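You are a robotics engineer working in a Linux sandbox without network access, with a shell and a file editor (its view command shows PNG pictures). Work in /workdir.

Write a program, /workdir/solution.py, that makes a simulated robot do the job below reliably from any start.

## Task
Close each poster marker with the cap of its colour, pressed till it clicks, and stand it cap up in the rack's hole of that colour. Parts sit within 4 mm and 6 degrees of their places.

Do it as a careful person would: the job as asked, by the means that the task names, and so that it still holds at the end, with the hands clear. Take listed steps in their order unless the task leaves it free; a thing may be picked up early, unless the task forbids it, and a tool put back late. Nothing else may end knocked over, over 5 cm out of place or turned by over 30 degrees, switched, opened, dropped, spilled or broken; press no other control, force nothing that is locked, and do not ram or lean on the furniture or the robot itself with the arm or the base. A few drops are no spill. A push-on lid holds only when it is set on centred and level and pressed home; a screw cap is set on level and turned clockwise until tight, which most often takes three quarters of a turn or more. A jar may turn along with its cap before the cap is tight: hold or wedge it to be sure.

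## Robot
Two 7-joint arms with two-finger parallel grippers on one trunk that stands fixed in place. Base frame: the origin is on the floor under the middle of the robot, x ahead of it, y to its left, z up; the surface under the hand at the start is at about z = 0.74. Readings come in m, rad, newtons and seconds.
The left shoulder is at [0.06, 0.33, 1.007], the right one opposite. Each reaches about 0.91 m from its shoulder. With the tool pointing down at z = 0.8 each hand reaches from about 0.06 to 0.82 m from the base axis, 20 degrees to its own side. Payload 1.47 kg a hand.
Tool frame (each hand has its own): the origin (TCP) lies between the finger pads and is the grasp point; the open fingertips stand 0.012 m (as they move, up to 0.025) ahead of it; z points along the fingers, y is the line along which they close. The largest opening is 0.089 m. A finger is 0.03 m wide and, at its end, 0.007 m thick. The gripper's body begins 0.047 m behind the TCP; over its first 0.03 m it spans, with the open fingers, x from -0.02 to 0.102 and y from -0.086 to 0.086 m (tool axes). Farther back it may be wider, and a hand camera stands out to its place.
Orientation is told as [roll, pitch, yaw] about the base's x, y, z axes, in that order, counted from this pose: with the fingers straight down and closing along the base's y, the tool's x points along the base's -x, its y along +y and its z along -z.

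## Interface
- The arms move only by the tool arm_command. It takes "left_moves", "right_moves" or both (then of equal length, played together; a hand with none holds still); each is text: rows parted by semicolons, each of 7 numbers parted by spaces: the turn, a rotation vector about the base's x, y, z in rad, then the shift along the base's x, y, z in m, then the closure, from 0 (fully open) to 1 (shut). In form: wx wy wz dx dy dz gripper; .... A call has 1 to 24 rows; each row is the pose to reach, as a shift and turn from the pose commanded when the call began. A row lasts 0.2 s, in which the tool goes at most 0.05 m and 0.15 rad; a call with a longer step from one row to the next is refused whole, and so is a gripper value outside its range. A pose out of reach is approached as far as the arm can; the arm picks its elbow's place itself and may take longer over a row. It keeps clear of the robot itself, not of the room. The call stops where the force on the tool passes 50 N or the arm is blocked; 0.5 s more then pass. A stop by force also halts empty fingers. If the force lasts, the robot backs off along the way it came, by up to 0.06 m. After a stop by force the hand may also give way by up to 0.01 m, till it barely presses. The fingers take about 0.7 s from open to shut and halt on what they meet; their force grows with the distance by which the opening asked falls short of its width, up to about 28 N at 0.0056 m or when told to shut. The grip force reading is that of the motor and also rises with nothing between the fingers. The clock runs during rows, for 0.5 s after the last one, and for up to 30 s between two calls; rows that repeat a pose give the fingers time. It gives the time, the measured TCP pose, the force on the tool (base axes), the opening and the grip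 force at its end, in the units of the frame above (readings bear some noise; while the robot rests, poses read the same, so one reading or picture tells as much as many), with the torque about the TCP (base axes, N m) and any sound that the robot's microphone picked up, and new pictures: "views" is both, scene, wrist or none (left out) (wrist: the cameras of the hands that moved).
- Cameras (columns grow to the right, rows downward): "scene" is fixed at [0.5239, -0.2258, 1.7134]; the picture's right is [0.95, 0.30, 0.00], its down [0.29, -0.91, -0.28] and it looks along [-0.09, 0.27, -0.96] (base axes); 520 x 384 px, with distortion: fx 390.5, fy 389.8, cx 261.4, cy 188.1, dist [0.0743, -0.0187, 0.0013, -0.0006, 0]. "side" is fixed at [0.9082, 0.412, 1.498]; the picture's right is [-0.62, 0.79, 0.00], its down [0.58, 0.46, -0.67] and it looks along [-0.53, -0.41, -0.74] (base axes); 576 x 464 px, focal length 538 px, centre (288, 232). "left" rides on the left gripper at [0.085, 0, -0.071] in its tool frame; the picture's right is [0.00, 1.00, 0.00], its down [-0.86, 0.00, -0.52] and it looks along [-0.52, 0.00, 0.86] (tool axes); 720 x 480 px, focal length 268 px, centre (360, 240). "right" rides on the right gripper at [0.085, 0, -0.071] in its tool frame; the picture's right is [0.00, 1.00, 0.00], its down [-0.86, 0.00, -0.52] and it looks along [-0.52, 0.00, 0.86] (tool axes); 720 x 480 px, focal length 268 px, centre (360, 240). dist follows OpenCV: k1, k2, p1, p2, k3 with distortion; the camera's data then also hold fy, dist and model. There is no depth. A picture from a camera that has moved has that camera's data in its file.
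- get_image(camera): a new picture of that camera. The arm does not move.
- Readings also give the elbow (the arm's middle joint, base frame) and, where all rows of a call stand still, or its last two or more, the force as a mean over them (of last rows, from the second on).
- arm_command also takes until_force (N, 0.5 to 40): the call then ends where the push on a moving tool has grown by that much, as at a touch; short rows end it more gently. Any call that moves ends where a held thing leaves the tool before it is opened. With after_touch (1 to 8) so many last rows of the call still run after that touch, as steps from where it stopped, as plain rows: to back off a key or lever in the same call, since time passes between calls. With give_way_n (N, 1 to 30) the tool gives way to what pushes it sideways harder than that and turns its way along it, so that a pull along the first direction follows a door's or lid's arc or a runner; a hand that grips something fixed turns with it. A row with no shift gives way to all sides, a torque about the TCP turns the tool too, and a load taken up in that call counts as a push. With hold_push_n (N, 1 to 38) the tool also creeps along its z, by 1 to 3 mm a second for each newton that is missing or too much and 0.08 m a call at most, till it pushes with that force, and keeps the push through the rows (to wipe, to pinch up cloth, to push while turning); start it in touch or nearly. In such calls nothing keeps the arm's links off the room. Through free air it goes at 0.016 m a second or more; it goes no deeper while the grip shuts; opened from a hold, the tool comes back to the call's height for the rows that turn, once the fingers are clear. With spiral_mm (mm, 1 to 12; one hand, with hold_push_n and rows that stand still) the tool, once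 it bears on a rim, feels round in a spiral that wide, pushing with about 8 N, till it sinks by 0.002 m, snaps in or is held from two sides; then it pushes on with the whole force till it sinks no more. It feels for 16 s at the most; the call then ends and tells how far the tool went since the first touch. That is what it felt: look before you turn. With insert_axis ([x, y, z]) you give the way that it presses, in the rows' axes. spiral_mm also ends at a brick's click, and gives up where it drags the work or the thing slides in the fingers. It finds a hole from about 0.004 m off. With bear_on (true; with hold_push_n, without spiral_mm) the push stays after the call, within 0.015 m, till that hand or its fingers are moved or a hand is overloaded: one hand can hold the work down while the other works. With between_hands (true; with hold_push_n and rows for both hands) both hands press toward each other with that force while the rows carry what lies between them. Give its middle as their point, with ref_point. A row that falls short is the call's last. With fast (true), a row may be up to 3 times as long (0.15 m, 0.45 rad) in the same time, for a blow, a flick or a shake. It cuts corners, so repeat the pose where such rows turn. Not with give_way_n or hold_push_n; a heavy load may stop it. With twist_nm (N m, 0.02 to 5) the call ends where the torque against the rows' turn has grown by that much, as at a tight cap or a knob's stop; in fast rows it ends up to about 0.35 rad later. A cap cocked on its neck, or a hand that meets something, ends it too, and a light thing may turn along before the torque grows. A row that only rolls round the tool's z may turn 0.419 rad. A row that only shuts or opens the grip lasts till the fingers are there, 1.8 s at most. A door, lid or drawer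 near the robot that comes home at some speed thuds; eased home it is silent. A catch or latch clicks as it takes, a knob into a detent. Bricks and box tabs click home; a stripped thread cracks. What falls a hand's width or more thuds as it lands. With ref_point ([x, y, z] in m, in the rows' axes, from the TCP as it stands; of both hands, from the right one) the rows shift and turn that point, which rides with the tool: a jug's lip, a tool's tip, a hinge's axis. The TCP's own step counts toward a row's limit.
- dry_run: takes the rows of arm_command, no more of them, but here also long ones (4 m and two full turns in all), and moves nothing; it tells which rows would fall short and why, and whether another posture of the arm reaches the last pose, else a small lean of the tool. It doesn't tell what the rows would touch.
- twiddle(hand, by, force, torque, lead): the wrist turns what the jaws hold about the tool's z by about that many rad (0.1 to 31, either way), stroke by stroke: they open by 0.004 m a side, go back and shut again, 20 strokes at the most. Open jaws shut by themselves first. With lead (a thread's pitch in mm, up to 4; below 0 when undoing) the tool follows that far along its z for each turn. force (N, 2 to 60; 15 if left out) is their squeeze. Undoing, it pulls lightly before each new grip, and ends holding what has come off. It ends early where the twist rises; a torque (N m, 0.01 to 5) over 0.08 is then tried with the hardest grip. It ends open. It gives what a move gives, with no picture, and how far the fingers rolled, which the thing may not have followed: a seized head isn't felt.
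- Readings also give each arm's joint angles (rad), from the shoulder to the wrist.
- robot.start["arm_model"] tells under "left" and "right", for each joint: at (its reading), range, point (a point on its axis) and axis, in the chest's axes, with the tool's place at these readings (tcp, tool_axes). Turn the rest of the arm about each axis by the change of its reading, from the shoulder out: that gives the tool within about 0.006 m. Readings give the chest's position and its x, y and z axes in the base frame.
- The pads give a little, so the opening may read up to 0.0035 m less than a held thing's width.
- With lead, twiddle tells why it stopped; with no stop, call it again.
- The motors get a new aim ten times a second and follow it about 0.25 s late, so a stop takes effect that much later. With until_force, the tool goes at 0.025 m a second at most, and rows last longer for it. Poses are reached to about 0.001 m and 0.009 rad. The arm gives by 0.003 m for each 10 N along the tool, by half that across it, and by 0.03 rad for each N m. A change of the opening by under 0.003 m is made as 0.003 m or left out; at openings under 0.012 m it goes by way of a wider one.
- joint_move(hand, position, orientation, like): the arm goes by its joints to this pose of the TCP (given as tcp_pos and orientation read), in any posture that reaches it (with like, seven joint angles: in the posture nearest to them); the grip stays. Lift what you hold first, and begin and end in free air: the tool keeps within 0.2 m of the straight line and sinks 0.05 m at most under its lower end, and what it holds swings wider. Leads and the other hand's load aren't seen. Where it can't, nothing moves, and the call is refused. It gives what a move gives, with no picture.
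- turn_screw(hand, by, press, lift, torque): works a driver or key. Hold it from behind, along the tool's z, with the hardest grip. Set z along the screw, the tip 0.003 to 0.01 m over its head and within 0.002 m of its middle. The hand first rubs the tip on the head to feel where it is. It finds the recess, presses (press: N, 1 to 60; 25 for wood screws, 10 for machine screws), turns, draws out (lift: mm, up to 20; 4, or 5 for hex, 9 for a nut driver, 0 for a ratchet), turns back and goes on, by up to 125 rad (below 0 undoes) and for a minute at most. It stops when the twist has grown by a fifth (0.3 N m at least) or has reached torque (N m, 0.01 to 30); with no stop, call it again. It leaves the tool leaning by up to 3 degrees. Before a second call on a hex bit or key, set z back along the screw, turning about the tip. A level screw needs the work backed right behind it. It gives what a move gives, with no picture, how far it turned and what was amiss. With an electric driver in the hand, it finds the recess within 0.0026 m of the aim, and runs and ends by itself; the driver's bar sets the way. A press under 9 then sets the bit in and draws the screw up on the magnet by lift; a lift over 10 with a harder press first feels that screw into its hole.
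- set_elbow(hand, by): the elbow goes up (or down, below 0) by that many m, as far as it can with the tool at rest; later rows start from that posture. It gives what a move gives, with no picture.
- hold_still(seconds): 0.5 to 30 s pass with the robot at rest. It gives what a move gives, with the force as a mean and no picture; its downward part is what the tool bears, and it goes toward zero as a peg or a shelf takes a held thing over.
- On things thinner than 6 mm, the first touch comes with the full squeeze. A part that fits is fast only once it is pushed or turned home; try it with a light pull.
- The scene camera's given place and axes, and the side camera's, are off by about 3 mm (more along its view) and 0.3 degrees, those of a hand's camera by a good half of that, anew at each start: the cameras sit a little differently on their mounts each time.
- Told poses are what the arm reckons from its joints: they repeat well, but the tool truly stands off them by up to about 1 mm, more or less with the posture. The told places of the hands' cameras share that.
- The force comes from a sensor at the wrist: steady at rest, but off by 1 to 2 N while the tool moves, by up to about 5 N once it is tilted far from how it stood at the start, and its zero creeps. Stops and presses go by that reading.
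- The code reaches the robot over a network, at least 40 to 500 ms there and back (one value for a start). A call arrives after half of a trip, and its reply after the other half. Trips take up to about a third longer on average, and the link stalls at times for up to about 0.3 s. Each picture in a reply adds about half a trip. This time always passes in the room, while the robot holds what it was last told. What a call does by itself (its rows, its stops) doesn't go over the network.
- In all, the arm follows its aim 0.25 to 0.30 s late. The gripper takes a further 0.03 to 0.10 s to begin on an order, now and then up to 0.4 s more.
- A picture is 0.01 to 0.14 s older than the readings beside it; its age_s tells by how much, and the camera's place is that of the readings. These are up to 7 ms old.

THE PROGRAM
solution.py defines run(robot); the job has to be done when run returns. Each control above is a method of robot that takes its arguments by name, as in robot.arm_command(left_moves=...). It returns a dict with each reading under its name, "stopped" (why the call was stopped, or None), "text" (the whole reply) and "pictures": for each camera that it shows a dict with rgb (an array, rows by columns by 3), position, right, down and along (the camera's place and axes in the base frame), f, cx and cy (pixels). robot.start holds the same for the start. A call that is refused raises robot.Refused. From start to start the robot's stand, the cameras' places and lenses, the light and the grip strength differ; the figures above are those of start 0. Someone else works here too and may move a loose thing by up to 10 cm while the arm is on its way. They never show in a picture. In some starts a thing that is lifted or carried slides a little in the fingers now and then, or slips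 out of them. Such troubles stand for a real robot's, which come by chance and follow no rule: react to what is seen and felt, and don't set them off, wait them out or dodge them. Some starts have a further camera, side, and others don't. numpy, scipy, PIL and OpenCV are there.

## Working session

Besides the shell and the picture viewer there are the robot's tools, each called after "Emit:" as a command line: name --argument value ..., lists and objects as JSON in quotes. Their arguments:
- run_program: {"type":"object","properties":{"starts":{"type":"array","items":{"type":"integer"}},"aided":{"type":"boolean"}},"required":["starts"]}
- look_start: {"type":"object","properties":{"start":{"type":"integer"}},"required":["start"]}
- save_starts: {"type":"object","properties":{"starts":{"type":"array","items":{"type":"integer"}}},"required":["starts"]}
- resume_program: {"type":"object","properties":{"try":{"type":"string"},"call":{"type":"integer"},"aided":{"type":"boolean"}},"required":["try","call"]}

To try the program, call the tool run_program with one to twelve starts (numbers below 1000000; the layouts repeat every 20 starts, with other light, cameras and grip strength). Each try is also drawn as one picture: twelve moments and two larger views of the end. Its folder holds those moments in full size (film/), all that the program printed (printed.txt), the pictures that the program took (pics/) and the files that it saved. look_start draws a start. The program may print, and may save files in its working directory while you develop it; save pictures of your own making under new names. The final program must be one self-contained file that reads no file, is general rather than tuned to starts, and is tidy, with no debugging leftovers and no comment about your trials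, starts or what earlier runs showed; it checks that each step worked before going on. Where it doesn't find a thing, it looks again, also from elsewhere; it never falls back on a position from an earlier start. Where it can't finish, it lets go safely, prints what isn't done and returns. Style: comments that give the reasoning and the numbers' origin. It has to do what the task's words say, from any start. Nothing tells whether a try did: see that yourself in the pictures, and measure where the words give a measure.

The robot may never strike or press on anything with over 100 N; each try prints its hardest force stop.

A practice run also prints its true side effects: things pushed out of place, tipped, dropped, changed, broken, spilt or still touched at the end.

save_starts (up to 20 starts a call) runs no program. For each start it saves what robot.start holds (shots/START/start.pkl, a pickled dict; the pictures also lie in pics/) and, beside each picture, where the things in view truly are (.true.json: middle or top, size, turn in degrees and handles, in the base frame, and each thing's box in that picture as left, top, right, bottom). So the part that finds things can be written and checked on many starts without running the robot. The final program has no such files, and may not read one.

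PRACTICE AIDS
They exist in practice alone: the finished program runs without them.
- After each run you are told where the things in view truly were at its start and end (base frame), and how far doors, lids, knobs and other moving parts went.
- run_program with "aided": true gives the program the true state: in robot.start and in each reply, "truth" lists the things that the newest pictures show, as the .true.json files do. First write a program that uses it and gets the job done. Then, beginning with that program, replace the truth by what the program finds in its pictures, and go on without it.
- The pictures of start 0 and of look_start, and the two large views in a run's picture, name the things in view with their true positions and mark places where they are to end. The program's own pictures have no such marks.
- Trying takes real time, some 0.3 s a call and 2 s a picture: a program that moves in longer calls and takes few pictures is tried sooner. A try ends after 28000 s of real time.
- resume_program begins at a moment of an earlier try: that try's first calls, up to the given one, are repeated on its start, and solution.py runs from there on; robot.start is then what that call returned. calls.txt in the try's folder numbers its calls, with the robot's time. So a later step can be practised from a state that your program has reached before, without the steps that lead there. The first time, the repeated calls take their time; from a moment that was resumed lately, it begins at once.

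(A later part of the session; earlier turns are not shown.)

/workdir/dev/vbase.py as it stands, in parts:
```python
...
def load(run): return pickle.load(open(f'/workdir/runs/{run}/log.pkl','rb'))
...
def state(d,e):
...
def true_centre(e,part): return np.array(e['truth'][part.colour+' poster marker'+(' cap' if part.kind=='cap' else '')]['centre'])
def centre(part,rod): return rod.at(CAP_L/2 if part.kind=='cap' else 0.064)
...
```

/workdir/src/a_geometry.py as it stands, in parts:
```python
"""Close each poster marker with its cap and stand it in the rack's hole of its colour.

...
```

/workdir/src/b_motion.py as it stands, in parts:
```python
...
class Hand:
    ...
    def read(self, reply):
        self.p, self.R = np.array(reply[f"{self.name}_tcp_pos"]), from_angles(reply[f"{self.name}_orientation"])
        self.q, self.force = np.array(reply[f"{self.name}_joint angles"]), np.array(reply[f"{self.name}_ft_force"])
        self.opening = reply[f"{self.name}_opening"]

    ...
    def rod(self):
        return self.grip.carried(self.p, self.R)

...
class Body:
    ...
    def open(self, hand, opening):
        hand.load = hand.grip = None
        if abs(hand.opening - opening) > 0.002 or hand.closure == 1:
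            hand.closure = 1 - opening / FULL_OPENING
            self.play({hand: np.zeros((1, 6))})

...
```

```bash
cd /workdir && cat > dev/n.sh <<'E'
# n.sh run from to [width]: condensed notes
grep -v -E " F [0-9-]|route|stand_by|bring_together|together|put_cap_on|press " /workdir/runs/$1/notes.txt | awk -v a=$2 -v b=$3 '{n=substr($2,2)+0} n>=a&&n<=b' | sed 's/array//g; s/  */ /g; s/poster marker//g' | cut -d' ' -f2- | sed 's/^[0-9.]* #/#/' | cut -c1-${4:-190} | uniq
E
grep -h -E "DROPPING|TROUBLE|<examine>|MOVED" runs/014_start23/notes.txt | sed 's/array//g; s/  */ /g; s/poster marker//g' | cut -c1-150 | awk '{k=$0; sub(/^ ?[0-9.]+ #[0-9]+/,"",k); if(k!=p)print; p=k}' | head -70
```

```text
 71.4 #43 DROPPING blue cap [ 0.567 -0.052 0.843]
 74.1 #45 TROUBLE the blue cap slipped out of the fingers
 87.1 #56 <examine> blue cap err [-1.1 -1.6 -0.9] [0.944 0.331 0. ] truth [108.0, 89] 
 113.5 #72 <examine> blue marker err [-0.9 -0. -0.9] [ 0.273 -0.962 0. ] truth [16.0, 90] 
 113.5 #72 TROUBLE the left hand can't get at the blue cap
 197.4 #131 DROPPING purple closed marker [ 0.673 -0.029 0.953]
 200.7 #133 TROUBLE the purple closed marker slipped out of the fingers
 245.6 #162 <examine> purple closed marker None truth [160.0, 0] 
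 285.1 #184 <examine> purple closed marker err [ 61.4 23.6 -55.9] [-0.936 -0.351 -0. ] truth [160.0, 0] 
 285.1 #184 TROUBLE the left hand can't get at the purple closed marker
 355.0 #237 DROPPING green closed marker [0.522 0.107 0.885]
 370.3 #250 TROUBLE the right arm fell short: out of reach
 379.5 #258 TROUBLE the green closed marker has shifted in the fingers
 384.4 #262 TROUBLE the right hand can't reach the green hole
 388.1 #264 MOVED black  cap [0.595, 0.05, 0.766] -> [0.593, 0.051, 0.758] 111.0 89
 389.6 #265 TROUBLE the right arm fell short: out of reach
 400.0 #270 TROUBLE no free way for the right arm
 412.8 #278 MOVED green  [0.569, -0.074, 0.815] -> [0.521, -0.057, 0.781] 159.0 67
 412.8 #278 MOVED green  cap [0.564, -0.074, 0.872] -> [0.471, -0.041, 0.802] -99.0 67
 414.2 #279 MOVED green  [0.521, -0.057, 0.781] -> [0.505, -0.057, 0.757] 74.0 90
 414.2 #279 MOVED green  cap [0.471, -0.041, 0.802] -> [0.45, -0.041, 0.757] -106.0 90
 439.9 #292 <examine> black cap err [-0.6 -0.6 -0.9] [ 0.876 0.482 -0. ] truth [119.0, 89] 
 474.8 #312 DROPPING black marker [0.585 0.302 0.836]
 477.3 #314 TROUBLE the black marker slipped out of the fingers
 488.8 #323 <examine> black marker err [-0.1 -0.1 -0.9] [-1. -0. -0.] truth [-90.0, 90] 
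 523.6 #341 <examine> black cap err [ 0.1 0.4 -0.9] [ 0.095 -0.995 0. ] truth [-177.0, 89] 
 523.6 #341 TROUBLE the left hand can't get at the black marker
 553.8 #358 DROPPING yellow cap [0.608 0.121 0.845]
 556.5 #360 TROUBLE the yellow cap slipped out of the fingers
 574.9 #373 <examine> yellow cap err [ 0.2 -0.3 -0.9] [-0. -0. 1.] truth [91.0, 0] 
 597.9 #386 MOVED purple  [0.685, -0.03, 0.813] -> [0.693, -0.032, 0.813] 164.0 10
 597.9 #386 MOVED purple  cap [0.685, -0.03, 0.87] -> [0.703, -0.034, 0.869] -46.0 10
 623.9 #412 MOVED purple  [0.693, -0.032, 0.813] -> [0.641, -0.081, 0.757] 49.0 90
 623.9 #412 MOVED blue  cap [0.596, -0.055, 0.758] -> [0.576, -0.061, 0.758] 134.0 89
 623.9 #412 MOVED purple  cap [0.704, -0.035, 0.869] -> [0.683, -0.119, 0.758] -131.0 90
 640.1 #426 TROUBLE the left hand can't get at the orange marker
 722.4 #484 DROPPING red closed marker [0.677 0.161 0.954]
 725.1 #486 TROUBLE the red closed marker slipped out of the fingers
 739.2 #496 <examine> red closed marker err [-0.5 -0.7 0.1] [0.311 0.95 0. ] truth [162.0, 90] 
 796.7 #533 MOVED red  cap [0.732, 0.163, 0.883] -> [0.736, 0.164, 0.882] -145.0 1
 813.5 #544 <examine> blue cap err [ 0.9 -1.1 -0.9] [-0.756 -0.655 0. ] truth [134.0, 89] 
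 888.2 #598 TROUBLE the blue cap doesn't go on
 907.3 #609 <examine> blue cap err [-0.8 -0.5 -0.9] [ 0.994 -0.108 0. ] truth [-97.0, 89] 
 971.7 #653 TROUBLE the blue cap doesn't go on
 997.3 #669 <examine> blue marker err [ 0.6 -0.4 -0.9] [-0.658 -0.753 0. ] truth [-41.0, 90] 
1011.2 #676 <examine> blue cap err [ 0.5 0.4 -0.9] [0.408 0.913 0. ] truth [-25.0, 89] 
1083.4 #726 TROUBLE the blue cap doesn't go on
1102.4 #737 <examine> blue cap err [ 0.1 -0.7 -0.9] [-0.99 0.139 -0. ] truth [-99.0, 89] 
1197.5 #804 <examine> purple closed marker err [-1. -0.1 -0.4] [ 0.738 -0.674 0.024] truth [49.0, 90] 
1266.4 #850 <examine> green closed marker err [ 0.2 -0.7 0.1] [-0.925 0.379 -0. ] truth [68.0, 90] 
1314.5 #885 TROUBLE the left hand can't get at the black marker
1314.5 #885 TROUBLE the left hand can't get at the orange marker
1314.5 #885 TROUBLE the left hand can't get at the black marker
1314.5 #885 TROUBLE the left hand can't get at the orange marker
```

```bash
cd /workdir && sh dev/n.sh 014_start23 236 280 200; cat > dev/t_state.py <<'E'
exec(open('/workdir/dev/vbase.py').read())
d=load(sys.argv[1]); n=int(sys.argv[2]); e=min(d['log'],key=lambda e:abs(e['n']-n)); body,bench=state(d,e)
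for p in bench.parts.values():
    if not p.racked: print(e['n'],p,p.rod and (np.round(p.rod.base,3).tolist(),np.round(p.rod.axis,2).tolist(),np.round(1e3*(centre(p,p.rod)-true_centre(e,p))).tolist()))
E
python dev/t_state.py 014_start24 2000;  grep -h -E "DROPPING|TROUBLE|<examine>|MOVED" runs/014_start24/notes.txt | sed 's/array//g; s/  */ /g; s/poster marker//g' | cut -c1-130 | awk '{k=$0; sub(/^ ?[0-9.]+ #[0-9]+/,"",k); if(k!=p)print; p=k}' | head -50
```

```text
#237 DROPPING green closed marker [0.522 0.107 0.885]
#239 stand right
#247 <measure_held> r d[ 0.2 0.8 -2.2] 1.3° err [-1.9 0.1 -0.9] rack [ 0.1 0.8 -0.2] [N1 0.63/0.75] [F1 0.73/0.97] rcl 0.67/0.66 rRK 0.72/0.86
#249 <measure_held> r d[-95.8 -7.1 -3.1] 58.6° err [27.6 -3.9 14.4] rack [-0.3 -1.5 0.6] [N1 0.56/0.92] [F1 0.73/1.00] rcl 0.73/0.90 rRK 0.81/0.97
#250 OUT OF REACH
#250 SHORT [-0.035 0. 0.005] [ 0.567 1.133 -0.016 0.457 -0.143 1.306 -2.562] time: 370.3|left_tcp_pos: [0.5936, 0.2895, 0.9678]|left_orientation: [0.0, -0.002, 0.525]|left_ft_force: [-0.2, -0.3, -0.1]
#250 TROUBLE the right arm fell short: out of reach
#250 finish green
#250 hand_over right
#258 <measure_held> r d[94.9 6.2 2.6] 59.4° err [-0.8 -0.1 -0.4] [N2 0.17/0.88] [F2 0.84/0.73] lcl 0.91/0.72 rcl 0.87/0.79
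#258 TROUBLE the green closed marker has shifted in the fingers
#258 finish green
#258 stand right
#262 <measure_held> r d[-101.7 4.1 6.9] 60.3° err [36.9 -5.4 9.5] rack [-0.1 0.7 -0. ] [N1 0.55/0.78] [F1 0.74/0.97] rcl 0.74/0.90 rRK 0.71/0.78
#262 TROUBLE the right hand can't reach the green hole
#262 finish green
#262 lay_down right
#264 MOVED black  cap [0.595, 0.05, 0.766] -> [0.593, 0.051, 0.758] 111.0 89
#265 SHORT [-0. 0.006 0.019] [ 0.984 0.691 -0.113 1.44 -0.642 1.18 -1.173] time: 389.6|left_tcp_pos: [0.6548, 0.1562, 0.8404]|left_orientation: [-1.241, 1.234, 0.108]|left_ft_force: [0.0, 0.6, -1.2]|l
#265 TROUBLE the right arm fell short: out of reach
#265 finish black
#265 lay_down right
#270 TROUBLE no free way for the right arm
#270 finish black
#270 lay_down right
#278 MOVED green  [0.569, -0.074, 0.815] -> [0.521, -0.057, 0.781] 159.0 67
#278 MOVED green  cap [0.564, -0.074, 0.872] -> [0.471, -0.041, 0.802] -99.0 67
#279 MOVED green  [0.521, -0.057, 0.781] -> [0.505, -0.057, 0.757] 74.0 90
#279 MOVED green  cap [0.471, -0.041, 0.802] -> [0.45, -0.041, 0.757] -106.0 90
#279 arm_command heard thud stopped None
#279 pick right black cap
1112 yellow closed marker ([0.467, 0.026, 0.758], [0.46, 0.89, -0.0], [0.0, -1.0, 1.0])
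1112 red closed marker ([0.631, 0.017, 0.758], [0.06, 1.0, 0.0], [-1.0, 0.0, 1.0])
 139.8 #92 DROPPING yellow closed marker [ 0.63 -0.007 0.956]
 143.4 #94 TROUBLE the yellow closed marker slipped out of the fingers
 221.9 #137 <examine> yellow closed marker err [ 11.3 -65.6 -54.6] [-0.194 0.981 0. ] truth [111.0, 0] 
 221.9 #137 TROUBLE the left hand can't get at the yellow closed marker
 252.2 #153 DROPPING orange cap [ 0.559 -0.119 0.846]
 255.2 #155 TROUBLE the orange cap slipped out of the fingers
 270.9 #165 <examine> orange cap err [-0.9 -0.6 0.3] [-0.904 0.428 0. ] truth [69.0, 89] 
 396.7 #247 DROPPING green cap [ 0.51 -0.086 0.844]
 399.6 #249 TROUBLE the green cap slipped out of the fingers
 414.8 #259 <examine> green cap err [ 0.1 -0.2 0.4] [ 0.605 -0.796 -0. ] truth [40.0, 89] 
 586.9 #382 DROPPING red closed marker [0.626 0.063 0.956]
 589.6 #384 TROUBLE the red closed marker slipped out of the fingers
 647.3 #418 <examine> red closed marker None truth [172.0, 0] 
 658.3 #425 TROUBLE the red closed marker can't be found
 798.7 #505 DROPPING blue cap [ 0.511 -0.159 0.844]
 801.8 #507 TROUBLE the blue cap slipped out of the fingers
 815.1 #516 <examine> blue cap err [-0.5 -0. 0.4] [ 0.91 -0.415 -0. ] truth [64.0, 89] 
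 930.1 #591 DROPPING purple cap [0.51 0.057 0.844]
 933.0 #593 TROUBLE the purple cap slipped out of the fingers
 944.0 #602 <examine> purple cap err [-0.7 0.1 0.4] [ 0. -0. 1.] truth [83.0, 0] 
1044.9 #675 DROPPING black cap [ 0.565 -0.05 0.845]
1047.8 #677 TROUBLE the black cap slipped out of the fingers
1069.4 #691 <examine> black cap err [-1. -0.4 0.3] [-0. 0. 1.] truth [92.0, 0] 
1082.1 #698 TROUBLE no place where both hands can reach the black marker
1128.0 #721 <examine> black marker err [ 0.2 -0.4 0.3] [-0.96 0.279 0. ] truth [74.0, 90] 
1147.0 #729 <examine> black cap err [-1.8 0.3 0.4] [0. 0. 1.] truth [90.0, 0] 
1186.7 #753 TROUBLE the black cap isn't seen in the left hand
1193.2 #759 TROUBLE the black marker or its cap has shifted in the fingers
1228.5 #779 MOVED black  [0.489, -0.011, 0.793] -> [0.485, -0.007, 0.757] -135.0 90
1241.3 #787 <examine> black marker err [0.6 0.7 0.3] [ 0.698 -0.716 -0. ] truth [-135.0, 90] 
1254.7 #793 <examine> black cap err [-0.8 0.5 0.3] [0.905 0.425 0. ] truth [113.0, 89] 
1299.7 #817 TROUBLE the black marker slipped out of the fingers
1313.3 #827 <examine> black marker err [-0.3 0.1 0.4] [0.802 0.598 0. ] truth [-53.0, 90] 
1353.3 #856 TROUBLE the black marker or its cap has shifted in the fingers
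1382.6 #873 TROUBLE the left hand can't get at the yellow closed marker
1400.2 #882 <examine> red closed marker None truth [172.0, 0] 
1457.0 #917 TROUBLE the red closed marker can't be found
1500.5 #941 MOVED red  [0.635, 0.064, 0.813] -> [0.636, 0.081, 0.757] 177.0 90
1500.5 #941 MOVED red  cap [0.635, 0.064, 0.87] -> [0.639, 0.138, 0.758] 175.0 90
1508.1 #947 <examine> red closed marker err [-1.4 0.1 1.4] [0.058 0.998 0. ] truth [177.0, 90] 
1508.1 #947 TROUBLE the left hand can't get at the red closed marker
1508.1 #947 TROUBLE the left hand can't get at the yellow closed marker
1508.1 #947 TROUBLE the left hand can't get at the red closed marker
1524.9 #954 <examine> black marker err [-0.2 -0.6 0.4] [-0.396 0.918 -0. ] truth [23.0, 90] 
1537.7 #960 <examine> black cap err [-0.1 0.6 0.3] [ 0.888 0.46 -0. ] truth [117.0, 89] 
1587.4 #997 TROUBLE the black cap isn't seen in the left hand
1608.9 #1008 MOVED yellow  [0.635, -0.012, 0.813] -> [0.635, -0.006, 0.813] 111.0 6
1608.9 #1008 MOVED yellow  cap [0.635, -0.012, 0.87] -> [0.635, -0.001, 0.87] 0.0 6
1611.2 #1009 MOVED yellow  [0.635, -0.006, 0.813] -> [0.496, 0.084, 0.757] 152.0 90
1611.2 #1009 MOVED yellow  cap [0.635, -0.001, 0.87] -> [0.523, 0.134, 0.758] -27.0 90
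```

```bash
cd /workdir && wc -l src/*.py dev/*.py && cat dev/build.sh && cat src/a_geometry.py
```

```text
   281 src/a_geometry.py
   260 src/b_motion.py
   342 src/c1_fit.py
   355 src/c2_eyes.py
   519 src/d_job.py
    42 dev/base.py
    11 dev/crop.py
    28 dev/cstat.py
    14 dev/e1.py
    40 dev/e2.py
    25 dev/e3.py
    32 dev/e4.py
    47 dev/e5.py
    11 dev/e6.py
    19 dev/e7.py
    20 dev/e8.py
     5 dev/ed.py
    39 dev/fake.py
    25 dev/kin.py
   118 dev/logger.py
     7 dev/mont.py
    18 dev/rect.py
    10 dev/show.py
    35 dev/stat2.py
    41 dev/stub.py
    20 dev/t_amb.py
    20 dev/t_blk.py
    21 dev/t_cam.py
    26 dev/t_dim.py
    31 dev/t_geo.py
    32 dev/t_held.py
    18 dev/t_loc.py
    19 dev/t_meet.py
    16 dev/t_ref.py
     9 dev/t_slide.py
    16 dev/t_st.py
    20 dev/t_stand.py
    22 dev/t_start.py
     4 dev/t_state.py
    22 dev/t_up.py
    38 dev/vbase.py
    20 dev/x_drop.py
  2698 total
cd /workdir
S="src/a_geometry.py src/b_motion.py src/c1_fit.py src/c2_eyes.py src/d_job.py"
case $1 in
 log) cat $S dev/logger.py $2 > solution.py;;
 final) cat $S > solution.py;;
esac
python -m py_compile solution.py
"""Close each poster marker with its cap and stand it in the rack's hole of its colour.

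One hand takes the marker across its barrel, the other takes the cap from above. They meet in the air, where each
hand's camera sees both parts, and press them together till the click is heard. The marker is then passed into a grip
from which the camera sees both its butt and the rack, and is stood in its hole. Every part is looked at just before
it is touched, and every step is checked; a part that was moved or has dropped is looked for again.

Lengths are in metres, angles in radians, forces in newtons; positions are in the base frame unless said otherwise.
"""
from collections import namedtuple

import cv2
import numpy as np
from scipy.optimize import linear_sum_assignment
from scipy.spatial.transform import Rotation

HANDS = ("left", "right")
COLOURS = ("red", "orange", "yellow", "green", "blue", "purple", "black")
UP = np.array([0.0, 0.0, 1.0])
DEG = np.pi / 180

# The parts' sizes, measured in rectified pictures of the hand cameras. A profile lists the pieces of a round body as
# (from, to, radius at from, radius at to, is label), counted from the marker's butt or from the cap's mouth.
BARREL_R, SHOULDER, MARKER_L = 0.0080, 0.1047, 0.1283
CAP_R, CAP_L = 0.0090, 0.0340
LABEL = (0.0400, 0.0910)
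BARREL = [(0.0, 0.001, 0.0072, BARREL_R, False), (0.001, LABEL[0], BARREL_R, BARREL_R, False),
          (LABEL[0], LABEL[1], 0.0082, 0.0082, True), (LABEL[1], SHOULDER, BARREL_R, BARREL_R, False)]
NIB = [(SHOULDER, 0.113, 0.0058, 0.0050, False), (0.113, 0.1205, 0.0050, 0.0031, False),
       (0.1205, 0.1265, 0.0022, 0.0020, False), (0.1265, MARKER_L, 0.0020, 0.0009, False)]
CAP = [(0.0, CAP_L - 0.001, CAP_R, CAP_R, False), (CAP_L - 0.001, CAP_L, CAP_R, CAP_R - 0.001, False)]
PROFILE = {"marker": np.array(BARREL + NIB, float), "cap": np.array(CAP, float),
           "closed": np.array(BARREL + [(a + SHOULDER, b + SHOULDER, *rest) for a, b, *rest in CAP], float)}

# The rack, in its own frame: the origin is the middle hole's mouth, x points from the colour dots to the holes.
HOLES, PITCH, HOLE_R, HOLE_DEPTH = 7, 0.038, 0.0097, 0.034
DOT_X, DOT_R = -0.024, 0.0075
# Balls (x, y, z, radius) from a hole's mouth that take in its colour marks: the dot, and the patch on the rack's front.
COLOUR_MARKS = np.array([[DOT_X, 0, 0, 0.010], [-0.037, -0.007, -0.021, 0.012], [-0.037, 0.007, -0.021, 0.012]])
RACK_MIDDLE, RACK_HALF = np.array([-0.007, 0.0, -0.023]), np.array([0.030, 0.140, 0.023])
TABLE_Z = 0.74        # given as "about"; the true heights come from the rack's fit and from touch
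BOARD_RISE = 0.009    # the work board's face above the table

FULL_OPENING = 0.089
CAMERA = np.array([0.085, 0.0, -0.071])     # a hand camera in its tool's frame


class Trouble(Exception):
    """A step did not work out; the job looks again and goes on from what it then finds."""


# ---------------------------------------------------------------------------------------------------------- geometry

def unit(v):
    v = np.asarray(v, float)
    return v / np.maximum(np.linalg.norm(v, axis=-1, keepdims=True), 1e-12)


def dot(a, b):
    return np.sum(a * b, axis=-1)


def across(v, axis):
    """The part of v at right angles to a unit axis."""
    return v - axis * dot(v, axis)[..., None]


def turn(rotvec):
    return Rotation.from_rotvec(rotvec).as_matrix()


def turn_between(R_from, R_to):
    """Rotation vector, in base axes, that takes one orientation to another."""
    return Rotation.from_matrix(R_to @ np.swapaxes(R_from, -1, -2)).as_rotvec()


def swing(a, b):
    """Rotation vector of the shortest turn that takes direction a to direction b."""
    c = np.cross(a, b)
    return unit(c) * np.arctan2(np.linalg.norm(c), a @ b)


def frame(first, second):
    """Right-handed axes (as columns): the first along `first`, the second as near `second` as can be."""
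    first, second = np.broadcast_arrays(unit(first), np.asarray(second, float))
    second = unit(across(second, first))
    return np.stack([first, second, np.cross(first, second)], axis=-1)


def level(azimuth):
    azimuth = np.asarray(azimuth, float)
    return np.stack([np.cos(azimuth), np.sin(azimuth), 0 * azimuth], axis=-1)


def around(axis, angles):
    """Unit vectors at right angles to an axis, at the given angles round it."""
    F = frame(axis, np.where(np.abs(axis[..., 2:]) < 0.9, UP, level(0.0)))
    angles = np.asarray(angles, float)[..., None]
    return F[..., 1] * np.cos(angles) + F[..., 2] * np.sin(angles)


def apply(R, v):
    return (R @ np.asarray(v, float)[..., None])[..., 0]


FINGERS_DOWN = np.diag([-1.0, 1.0, -1.0])   # the tool's axes at roll = pitch = yaw = 0


def from_angles(angles):
    return Rotation.from_euler("xyz", angles).as_matrix() @ FINGERS_DOWN


def to_angles(R):
    """Roll, pitch and yaw. The roll is solved last, which stays exact where the tool is level (pitch 90 degrees)."""
    M = R @ FINGERS_DOWN
    yaw, pitch = np.arctan2(M[1, 0], M[0, 0]), np.arctan2(-M[2, 0], np.hypot(M[0, 0], M[1, 0]))
    rest = Rotation.from_euler("xyz", [0.0, pitch, yaw]).as_matrix().T @ M
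    return [float(np.arctan2(rest[2, 1], rest[1, 1])), float(pitch), float(yaw)]


class Rod:
    """The place of a round part: a point (the marker's butt, the cap's mouth) and the axis from there on."""

    def __init__(self, base, axis):
        self.base, self.axis = np.asarray(base, float), unit(axis)

    def at(self, s):
        return self.base + self.axis * s

    def carried(self, p, R):
        """From a tool's frame into the base frame."""
        return Rod(p + apply(R, self.base), apply(R, self.axis))

    def seen_from(self, p, R):
        """From the base frame into a tool's frame."""
        return Rod(R.T @ (self.base - p), R.T @ self.axis)

    def slid(self, s):
        return Rod(self.at(s), self.axis)

    def reversed(self, length):
        return Rod(self.at(length), -self.axis)


def grip_of(s, ahead, angle):
    """A rod in the tool's frame, whose point s lies `ahead` of the TCP. At angle 0 its axis points back into the
    gripper, at +90 degrees to the camera's side, at -90 degrees away from it."""
    axis = np.array([np.sin(angle), 0.0, -np.cos(angle)])
    return Rod(np.array([0.0, 0.0, ahead]) - axis * s, axis)


def tool_for(grip, rod, closing):
    """The tool pose(s) that put a gripped rod on `rod`, with the fingers closing along `closing`."""
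    R = frame(rod.axis, closing) @ frame(grip.axis, [0.0, 1.0, 0.0]).T
    return rod.base - apply(R, grip.base), R


# --------------------------------------------------------------------------------------------------- the robot's shape

def finger_joint(opening):
    """Where a finger hangs on its 55 mm parallel links, (y, z) in the tool frame. With the tip 61 mm further on, this
    gives the stated 12 mm (open) to 25 mm (shut) of fingertip ahead of the TCP."""
    y = opening / 2 + 0.026
    return y, -0.091 + np.sqrt(0.055 ** 2 - (y - 0.035) ** 2)


def fingertip(opening):
    return finger_joint(opening)[1] + 0.061


def hand_balls(opening):
    """The hand as balls (x, y, z, radius) in the tool frame: from the stated sizes and from pictures of it."""
    y, z = finger_joint(opening)
    pad, tip = opening / 2, fingertip(opening)
    half = []
    for k in range(6):
        r = 0.0035 + 0.0007 * k
        half += [(x * (0.015 - r), pad + r, tip - 0.0035 - 0.0075 * k, r) for x in (-1, -0.33, 0.33, 1)]
    for x in (-0.007, 0.007):
        half += [(x, pad + 0.014, z + 0.012, 0.010), (x, y, z, 0.010), (x, y - 0.014, z + 0.004, 0.010),
                 (x, 0.6 * y + 0.019, z - 0.016, 0.012), (x, 0.3 * y + 0.033, z - 0.032, 0.014)]
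    half += [(0, 0.033, -0.067, 0.022), (0, 0.011, -0.067, 0.022), (0, 0.025, -0.090, 0.029)]
    middle = [(0, 0, -0.095, 0.034), (0, 0, -0.120, 0.042), (0, 0, -0.150, 0.043), (0, 0, -0.185, 0.046),
              (0, 0, -0.220, 0.050), (0.050, 0, -0.108, 0.012), (0.068, 0, -0.098, 0.012), (0.092, 0, -0.083, 0.027)]
    half = np.array(half)
    return np.vstack([half, half * [1, -1, 1, 1], middle])


def rod_balls(kind, rod):
    length = PROFILE[kind][-1, 1]
    s = np.linspace(0.007, length - 0.007, int(length / 0.009))[:, None]
    return np.c_[rod.at(s), np.full(len(s), CAP_R)]


def placed(balls, p, R):
    """Balls of the tool frame at one or many tool poses."""
    centres = p[..., None, :] + balls[:, :3] @ np.swapaxes(R, -1, -2)
    return np.concatenate([centres, np.broadcast_to(balls[:, 3:], centres.shape[:-1] + (1,))], axis=-1)


def ball_gap(a, b):
    """The least gap between two sets of balls, for each of many poses."""
    A, B = a[..., :3], b[..., :3]
    square = dot(A, A)[..., :, None] + dot(B, B)[..., None, :] - 2 * A @ np.swapaxes(B, -1, -2)
    gap = np.sqrt(np.maximum(square, 0)) - a[..., :, None, 3] - b[..., None, :, 3]
    return gap.min(axis=(-1, -2))


class Arm:
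    """Kinematics of one arm, from robot.start["arm_model"], for many postures at once."""
    # A posture with the elbow up and the wrist bent; joint 1 is counted toward the middle on both arms.
    EASY = np.array([0.45, 0.35, -0.15, 1.9, 0.0, 0.8, 0.0])

    def __init__(self, model, chest, chest_axes):
        self.zero, self.range = np.array(model["at"]), np.array(model["range"])
        self.points = chest + np.array(model["point"]) @ chest_axes
        self.axes = unit(np.array(model["axis"]) @ chest_axes)
        self.tcp = chest + np.array(model["tcp"]) @ chest_axes
        self.tool = Rotation.from_matrix((np.array(model["tool_axes"]) @ chest_axes).T).as_matrix()
        self.shoulder = self.points[0]
        self.skew = np.array([np.cross(np.eye(3), a) for a in self.axes])

    def forward(self, Q):
        """TCP, tool axes, and each joint's point and axis."""
        change = Q - self.zero
        R, t = np.broadcast_to(np.eye(3), (len(Q), 3, 3)), np.zeros((len(Q), 3))
        points, axes = np.empty((len(Q), 7, 3)), np.empty((len(Q), 7, 3))
        for j, K in enumerate(self.skew):
            points[:, j], axes[:, j] = R @ self.points[j] + t, R @ self.axes[j]
            a = change[:, j, None, None]
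            R = R @ (np.eye(3) + np.sin(a) * K + (1 - np.cos(a)) * (K @ K))
            t = points[:, j] - R @ self.points[j]
        return R @ self.tcp + t, R @ self.tool, points, axes

    def links(self, points):
        """The upper arm, forearm and wrist as balls; their radii are taken generously from the pictures."""
        shoulder, elbow, wrist = points[:, 0], points[:, 3], points[:, 5]
        chain = [(0.5 * (shoulder + elbow), 0.08), (elbow, 0.08), (wrist, 0.06)]
        chain += [(elbow + f * (wrist - elbow), 0.075 - 0.015 * f) for f in (0.25, 0.5, 0.75)]
        return np.stack([np.c_[c, np.full(len(c), r)] for c, r in chain], axis=1)

    def strain(self, Q):
        """How awkward postures are: near a joint's end, elbow low or stretched, wrist straight (ill conditioned)."""
        room = np.minimum(Q - self.range[:, 0], self.range[:, 1] - Q)
        return (np.sum(8 * np.maximum(0.45 - room, 0) ** 2, axis=1) + 0.6 * (Q[:, 2] - self.EASY[2]) ** 2
                + 0.1 * (Q[:, 0] - self.EASY[0]) ** 2 + 0.04 * Q[:, 4] ** 2
                + 4 * np.maximum(0.4 - np.abs(Q[:, 5]), 0) ** 2 + 2 * np.maximum(0.9 - Q[:, 3], 0) ** 2)

    def inverse(self, p, R, Q, relax=False, steps=14):
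        """Damped least squares from the postures Q. With relax, the spare joint is used to lessen the strain."""
        Q = np.array(Q, float)
        for step in range(steps + 1):
            at, axes_now, points, axes = self.forward(Q)
            error = np.c_[p - at, 0.3 * turn_between(axes_now, R)]
            if step == steps:
                room = np.minimum(Q - self.range[:, 0], self.range[:, 1] - Q).min(axis=1)
                return Q, (np.linalg.norm(error, axis=1) < 0.001) & (room > 0.07)
            Jt = np.concatenate([np.cross(axes, at[:, None] - points), 0.3 * axes], axis=2)
            J = np.swapaxes(Jt, 1, 2)
            pull = np.zeros_like(Q)
            if relax and step < steps - 4:
                slope = np.stack([self.strain(Q + 0.01 * e) - self.strain(Q - 0.01 * e) for e in np.eye(7)], axis=1)
                pull = np.clip(-0.15 * slope / 0.02, -0.2, 0.2)
            move = pull + apply(Jt, np.linalg.solve(J @ Jt + 1e-4 * np.eye(6), (error - apply(J, pull))[..., None])[..., 0])
            Q += move * np.minimum(1, 0.5 / np.abs(move).max(axis=1, initial=1e-9))[:, None]
            if relax:
                Q[:, 6] = (Q[:, 6] + np.pi) % (2 * np.pi) - np.pi
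            Q[:, :6] = np.clip(Q[:, :6], self.range[:6, 0], self.range[:6, 1])

    def postures(self, p, R):
        """The easiest posture for each of many tool poses, and its strain (infinite where there is none)."""
        seeds = np.repeat(self.EASY[None], 3, axis=0)
        seeds[:, 4] = (0.0, 1.5, -1.5)
        Q, P, RR = np.tile(seeds, (len(p), 1)), np.repeat(p, 3, axis=0), np.repeat(R, 3, axis=0)
        _, axes_now, _, axes = self.forward(Q)
        x_now, x_asked, spin = axes_now[:, :, 0], RR[:, :, 0], axes[:, 6]
        Q[:, 6] += np.arctan2(dot(np.cross(x_now, x_asked), spin), dot(x_now, x_asked))
        Q, solved = self.inverse(P, RR, Q, relax=True, steps=24)
        strain = np.where(solved, self.strain(Q), np.inf).reshape(-1, 3)
        best = strain.argmin(axis=1)
        return Q.reshape(-1, 3, 7)[np.arange(len(p)), best], strain.min(axis=1)
```

```bash
cd /workdir && cat src/b_motion.py
```

```text
# ------------------------------------------------------------------------------------------- what is known of the bench

class Part:
    """A marker, a cap or a closed marker. Its rod is None while it is in a hand or its place is unknown."""

    def __init__(self, colour, kind):
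        self.colour, self.kind = colour, kind
        self.length = PROFILE[kind][-1, 1]
        self.radius = BARREL_R if kind == "marker" else CAP_R
        self.rod = None
        self.sure = False                   # its rod was seen from more than one side
        self.fast = self.racked = False     # the cap has clicked; the marker stands in its hole

    def __str__(self):
        return f"{self.colour} {'closed marker' if self.kind == 'closed' else self.kind}"


class Bench:
    def __init__(self):
        self.parts = {(colour, kind): Part(colour, kind) for colour in COLOURS for kind in ("marker", "cap")}
        self.rack = None                      # (origin, axes)
        self.order = None                     # the holes' colours, along the rack's y
        self.chocks = None                    # balls round the markers' first places, where low blocks stay behind
        self.floor = TABLE_Z + BOARD_RISE     # height of the board's face
        self.middle = np.array([0.6, 0.0, self.floor])     # where the hands meet; at first the middle of their reach

    def set_rack(self, origin, axes):
        """The hands meet 0.11 m in front of the rack, which leaves their bodies room beside the markers in it."""
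        self.rack, self.middle = (origin, axes), np.r_[origin[0] - 0.11, origin[1], self.floor]
        for part in self.parts.values():
            if part.racked:
                part.rod = self.seat(part.colour)

    def mouth(self, colour):
        return self.rack[0] + self.rack[1][:, 1] * PITCH * (self.order.index(colour) - HOLES // 2)

    def seat(self, colour):
        return Rod(self.mouth(colour) - HOLE_DEPTH * UP, UP)

    def height(self, balls):
        """How far a set of balls is above the board, for each of many poses."""
        return (balls[..., 2] - balls[..., 3]).min(axis=-1) - self.floor

    def gap(self, balls, but=None):
        """The least gap from a set of balls to the rack and the parts, for each of many poses."""
        gap = np.ones(balls.shape[:-2])
        if self.rack:
            outside = np.abs((balls[..., :3] - self.rack[0]) @ self.rack[1] - RACK_MIDDLE) - RACK_HALF
            gap = (np.linalg.norm(np.maximum(outside, 0), axis=-1) - balls[..., 3]).min(axis=-1)
        things = [rod_balls(part.kind, part.rod) for part in self.parts.values() if part.rod and part is not but]
        return np.minimum(gap, ball_gap(balls, np.vstack(things))) if things else gap


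# -------------------------------------------------------------------------------------------------------------- moving

class Hand:
    """One arm and its gripper: the newest readings, and the part it holds with that part's rod in the tool frame."""

    def __init__(self, name, start):
        self.name, self.side, self.other = name, 1 if name == "left" else -1, None
        self.arm = Arm(start["arm_model"][name], np.array(start["chest position"]), np.array(start["chest axes"]))
        self.load = self.grip = None
        self.read(start)
        self.closure = float(np.clip(1 - self.opening / FULL_OPENING, 0, 1))

    def read(self, reply):
        self.p, self.R = np.array(reply[f"{self.name}_tcp_pos"]), from_angles(reply[f"{self.name}_orientation"])
        self.q, self.force = np.array(reply[f"{self.name}_joint angles"]), np.array(reply[f"{self.name}_ft_force"])
        self.opening = reply[f"{self.name}_opening"]

    @property
    def rod(self):
        return self.grip.carried(self.p, self.R)

    @property
    def held_at(self):
        """How far along its load the hand holds it."""
        return (np.array([0.0, 0.0, 0.018]) - self.grip.base) @ self.grip.axis

    def is_near(self, p, R):
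        """Whether a pose is so near that a straight move there needs no check."""
        return np.linalg.norm(p - self.p) < 0.025 and np.linalg.norm(turn_between(self.R, R)) < 0.4

    def shape(self, opening=None, loaded=True):
        """The hand and its load as balls. They swell by 5 % of their distance behind the TCP, since a small error in
        the tool's direction or in this model counts for more back there."""
        balls = hand_balls(self.opening if opening is None else opening)
        balls[:, 3] += 0.05 * np.maximum(-balls[:, 2] - 0.01, 0)
        return np.vstack([balls, rod_balls(self.load.kind, self.grip)]) if self.load and loaded else balls

    def whole(self, Q, shape):
        """Hand and arm as balls in the base frame, at each of the postures Q."""
        p, R, points, _ = self.arm.forward(np.atleast_2d(Q))
        return np.concatenate([placed(shape, p, R), self.arm.links(points)], axis=1)

    def effort(self, Q):
        """A small cost for the way to postures Q; the last joint, which only rolls the hand, counts less."""
        return 0.12 * np.linalg.norm((Q - self.q) * [1, 1, 1, 1, 0.7, 0.7, 0.4], axis=-1)


class Body:
    """Moves the arms without touching what the bench is known to hold."""
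    # Gaps kept on free paths. That to the board clears a standing cap, wherever someone may have put it. That to known
    # things allows for joint_move, which ends up to 0.08 rad off the posture asked and so strays on the way; it also
    # wants a few centimetres between the arms. From a tight end of a path, each gap has to grow at the rate below it.
    MARGINS = np.array([0.06, 0.025, 0.05])
    WIDENING = np.array([0.5, 0.25, 0.25])

    def __init__(self, robot, bench):
        self.robot, self.bench = robot, bench
        self.hands = left, right = [Hand(name, robot.start) for name in HANDS]
        left.other, right.other = right, left
        self.random = np.random.default_rng(0)
        self.clicked = False

    def call(self, control, **arguments):
        """Every move goes through here, so that no click and no lost part is missed."""
        reply = getattr(self.robot, control)(**arguments)
        self.clicked |= any(word in str(reply.get("heard")) for word in ("snap", "click"))
        for hand in self.hands:
            hand.read(reply)
        lost = [hand for hand in self.hands if hand.load and hand.opening < 0.003]
        if lost:
            names = " and the ".join(str(hand.load) for hand in lost)
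            for hand in lost:
                hand.load = hand.grip = None
            raise Trouble(f"the {names} slipped out of the fingers")
        return reply

    def play(self, rows, **options):
        texts = {f"{hand.name}_moves": "; ".join(" ".join(f"{v:.5f}" for v in (*row, hand.closure)) for row in steps)
                 for hand, steps in rows.items()}
        return self.call("arm_command", **texts, **options)

    def glide(self, hand, p, R=None, touch=None):
        """A straight move at 0.1 m/s at most. With touch (N) it ends where that force is met, and tells if it was."""
        change = np.r_[turn_between(hand.R, hand.R if R is None else R), p - hand.p]
        count = int(np.clip(np.ceil(max(np.linalg.norm(change[:3]) / 0.1, np.linalg.norm(change[3:]) / 0.02)), 1, 23))
        rows = change * np.minimum(np.arange(1, count + 2) / count, 1)[:, None]
        stopped = self.play({hand: rows}, **({"until_force": touch} if touch else {}))["stopped"]
        if stopped and touch:
            return True
        if stopped or np.linalg.norm(hand.p - p) > 0.006:
            raise Trouble(f"the {hand.name} arm fell short: {stopped or 'out of reach'}")
        return False

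    def back_off(self, hand, distance):
        self.glide(hand, hand.p - hand.R[:, 2] * distance)

    def open(self, hand, opening):
        hand.load = hand.grip = None
        if abs(hand.opening - opening) > 0.002 or hand.closure == 1:
            hand.closure = 1 - opening / FULL_OPENING
            self.play({hand: np.zeros((1, 6))})

    def shut(self, hand):
        hand.closure = 1.0
        self.play({hand: np.zeros((2, 6))})

    def room(self, hand, Q):
        """The least gaps to the board, the things on it and the other arm (three columns) at each of the postures Q."""
        balls, other = hand.whole(Q, hand.shape()), hand.other.whole(hand.other.q, hand.other.shape())
        return np.c_[self.bench.height(balls), self.bench.gap(balls), ball_gap(balls, other)]

    def route(self, hand, goal, thorough):
        """Postures that lead to `goal` on straight lines in joint space: directly, by rising or drawing back first,
        or by way of a random posture. Near its two ends a path may be as tight as those ends are. A thorough search
        tries more detours, and then narrower margins."""
        ends, count = np.array([hand.q, goal]), 200 if thorough else 20
        end_room, (end_p, end_R, _, _) = self.room(hand, ends), hand.arm.forward(ends)
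        vias = ends[0] + self.random.uniform(-0.1, 1.1, (count, 1)) * (goal - ends[0])
        vias += self.random.normal(0, 1, (count, 7)) * self.random.uniform(0.05, 0.45, (count, 1))
        vias = np.clip(vias, hand.arm.range[:, 0] + 0.15, hand.arm.range[:, 1] - 0.15)
        vias = vias[np.argsort(np.linalg.norm(vias[:, None] - ends, axis=2).sum(axis=1) + hand.arm.strain(vias))]
        paths = [ends]
        for shift in (0.05 * UP, -0.06 * end_R[:, :, 2], 0.12 * UP, 0.08 * (UP - end_R[:, :, 2])):
            (first, last), solved = hand.arm.inverse(end_p + shift, end_R, ends)
            paths += [path for path, fine in (([ends[0], first, goal], solved[0]), ([ends[0], last, goal], solved[1]),
                                              ([ends[0], first, last, goal], solved.all())) if fine]
        paths += [[ends[0], via, goal] for via in vias]
        for share in (1.0, 0.3) if thorough else (1.0,):
            for path in paths if end_room[1].min() > 0 else ():
                Q = np.vstack([np.linspace(a, b, 4 + int(np.abs(b - a).max() / 0.08)) for a, b in zip(path, path[1:])])
                from_ends = np.linalg.norm(hand.arm.forward(Q)[0][:, None] - end_p, axis=2)[:, :, None]
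                needed = np.minimum(share * self.MARGINS, (end_room + share * self.WIDENING * from_ends).min(axis=1))
                needed -= 0.002
                if np.all(self.room(hand, Q[::4]) > needed[::4]) and np.all(self.room(hand, Q) > needed):
                    return path
        return None

    def try_travel(self, hand, goal, shoo=True):
        """Go to a posture through free air, if there is a way. With shoo, the other arm makes way if it has to."""
        for far in (False, True) if shoo else ():
            if self.room(hand, goal)[0, 2] > self.MARGINS[2] and self.follow(hand, self.route(hand, goal, False)):
                return True
            self.stand_by(hand.other, far)
        return self.follow(hand, self.route(hand, goal, True))

    def travel(self, hand, goal, shoo=True):
        if not self.try_travel(hand, goal, shoo):
            raise Trouble(f"no free way for the {hand.name} arm")

    def follow(self, hand, path):
        if path is None:
            return False
        for a, b in zip(path, path[1:]):
            # Long swings are split, the more so near things, so that the arm keeps to the path that was checked.
            near = self.room(hand, np.linspace(a, b, 9))[:, 1].min() < 0.05
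            longest = np.abs((b - a) * [1, 1, 1, 1, 1, 1, 0.6]).max()
            for q in np.linspace(a, b, 2 + int(longest / (0.6 if near else 1.1)))[1:]:
                self.swing_to(hand, q)
        return True

    def swing_to(self, hand, q):
        """One straight leg in joint space. joint_move won't pass as near the other arm as rows will, so where it
        refuses, the tool is led along the same path by rows."""
        Q = np.linspace(hand.q, q, 2 + int(np.abs(q - hand.q).sum() / 0.06))[1:]
        p, R = hand.arm.forward(Q)[:2]
        try:
            stopped = self.call("joint_move", hand=hand.name, position=p[-1].tolist(), orientation=to_angles(R[-1]),
                                like=q.tolist())["stopped"]
        except self.robot.Refused:
            for k in range(0, len(Q), 24):
                if stopped := self.play({hand: np.c_[turn_between(hand.R, R[k:k + 24]), p[k:k + 24] - hand.p]})["stopped"]:
                    break
        if stopped or np.linalg.norm(hand.p - p[-1]) > 0.01:
            raise Trouble(f"the {hand.name} arm fell short: {stopped or 'out of reach'}")

    def stand_by(self, hand, far=False):
        """Wait on the arm's own side, fingers down: over the board, or far off and high."""
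        place = np.array([0.42, 0.36 * hand.side, 1.05]) if far else self.bench.middle + [-0.03, 0.24 * hand.side, 0.22]
        R = turn(UP * np.arange(0, 360, 30)[:, None] * DEG) @ FINGERS_DOWN
        cost, Q = self.rate(hand, [(np.tile(place, (len(R), 1)), R)], hand.shape())
        cost[self.room(hand, Q).min(axis=1) < 0.01] = np.inf
        if np.isfinite(cost.min()) and np.linalg.norm(hand.p - place) > 0.02:
            self.follow(hand, self.route(hand, Q[cost.argmin()], True))

    def rate(self, hand, stations, shape, but=None, sink=0.0):
        """The cost of each of many ways to do a step, and the posture to begin it in. A way is a row of tool poses
        (stations) that are joined by straight moves: the pose of the work comes first, the one to begin at last.
        Where the board is meant to be touched, it is taken to lie lower by `sink`."""
        balls = [placed(shape, p, R) for p, R in stations]
        aside = np.min([self.bench.gap(at_station, but) for at_station in balls], axis=0)
        gap = np.minimum(aside, np.min([self.bench.height(at_station) for at_station in balls], axis=0) + sink)
        cost, postures = np.full(len(gap), np.inf), np.tile(hand.q, (len(gap), 1))
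        # Fingers that point upward or back at the robot only lead to contorted postures.
        pointing = stations[0][1][:, :, 2]
        free = np.flatnonzero((gap > 0) & (pointing[:, 2] < 0.2) & (pointing[:, 0] > -0.75))
        if len(free):
            Q, strain = hand.arm.postures(stations[0][0][free], stations[0][1][free])
            for p, R in stations[1:]:
                Q, solved = hand.arm.inverse(p[free], R[free], Q, steps=6)
                strain = np.where(solved, np.maximum(strain, hand.arm.strain(Q)), np.inf)
            links = hand.arm.links(hand.arm.forward(Q)[2])
            strain[np.minimum(self.bench.gap(links), self.bench.height(links)) < 0.01] = np.inf
            cost[free] = strain + hand.effort(Q) + (100 * np.maximum(0.006 - gap, 0) + 15 * np.maximum(0.02 - aside, 0))[free]
            postures[free] = Q
        return cost, postures
```

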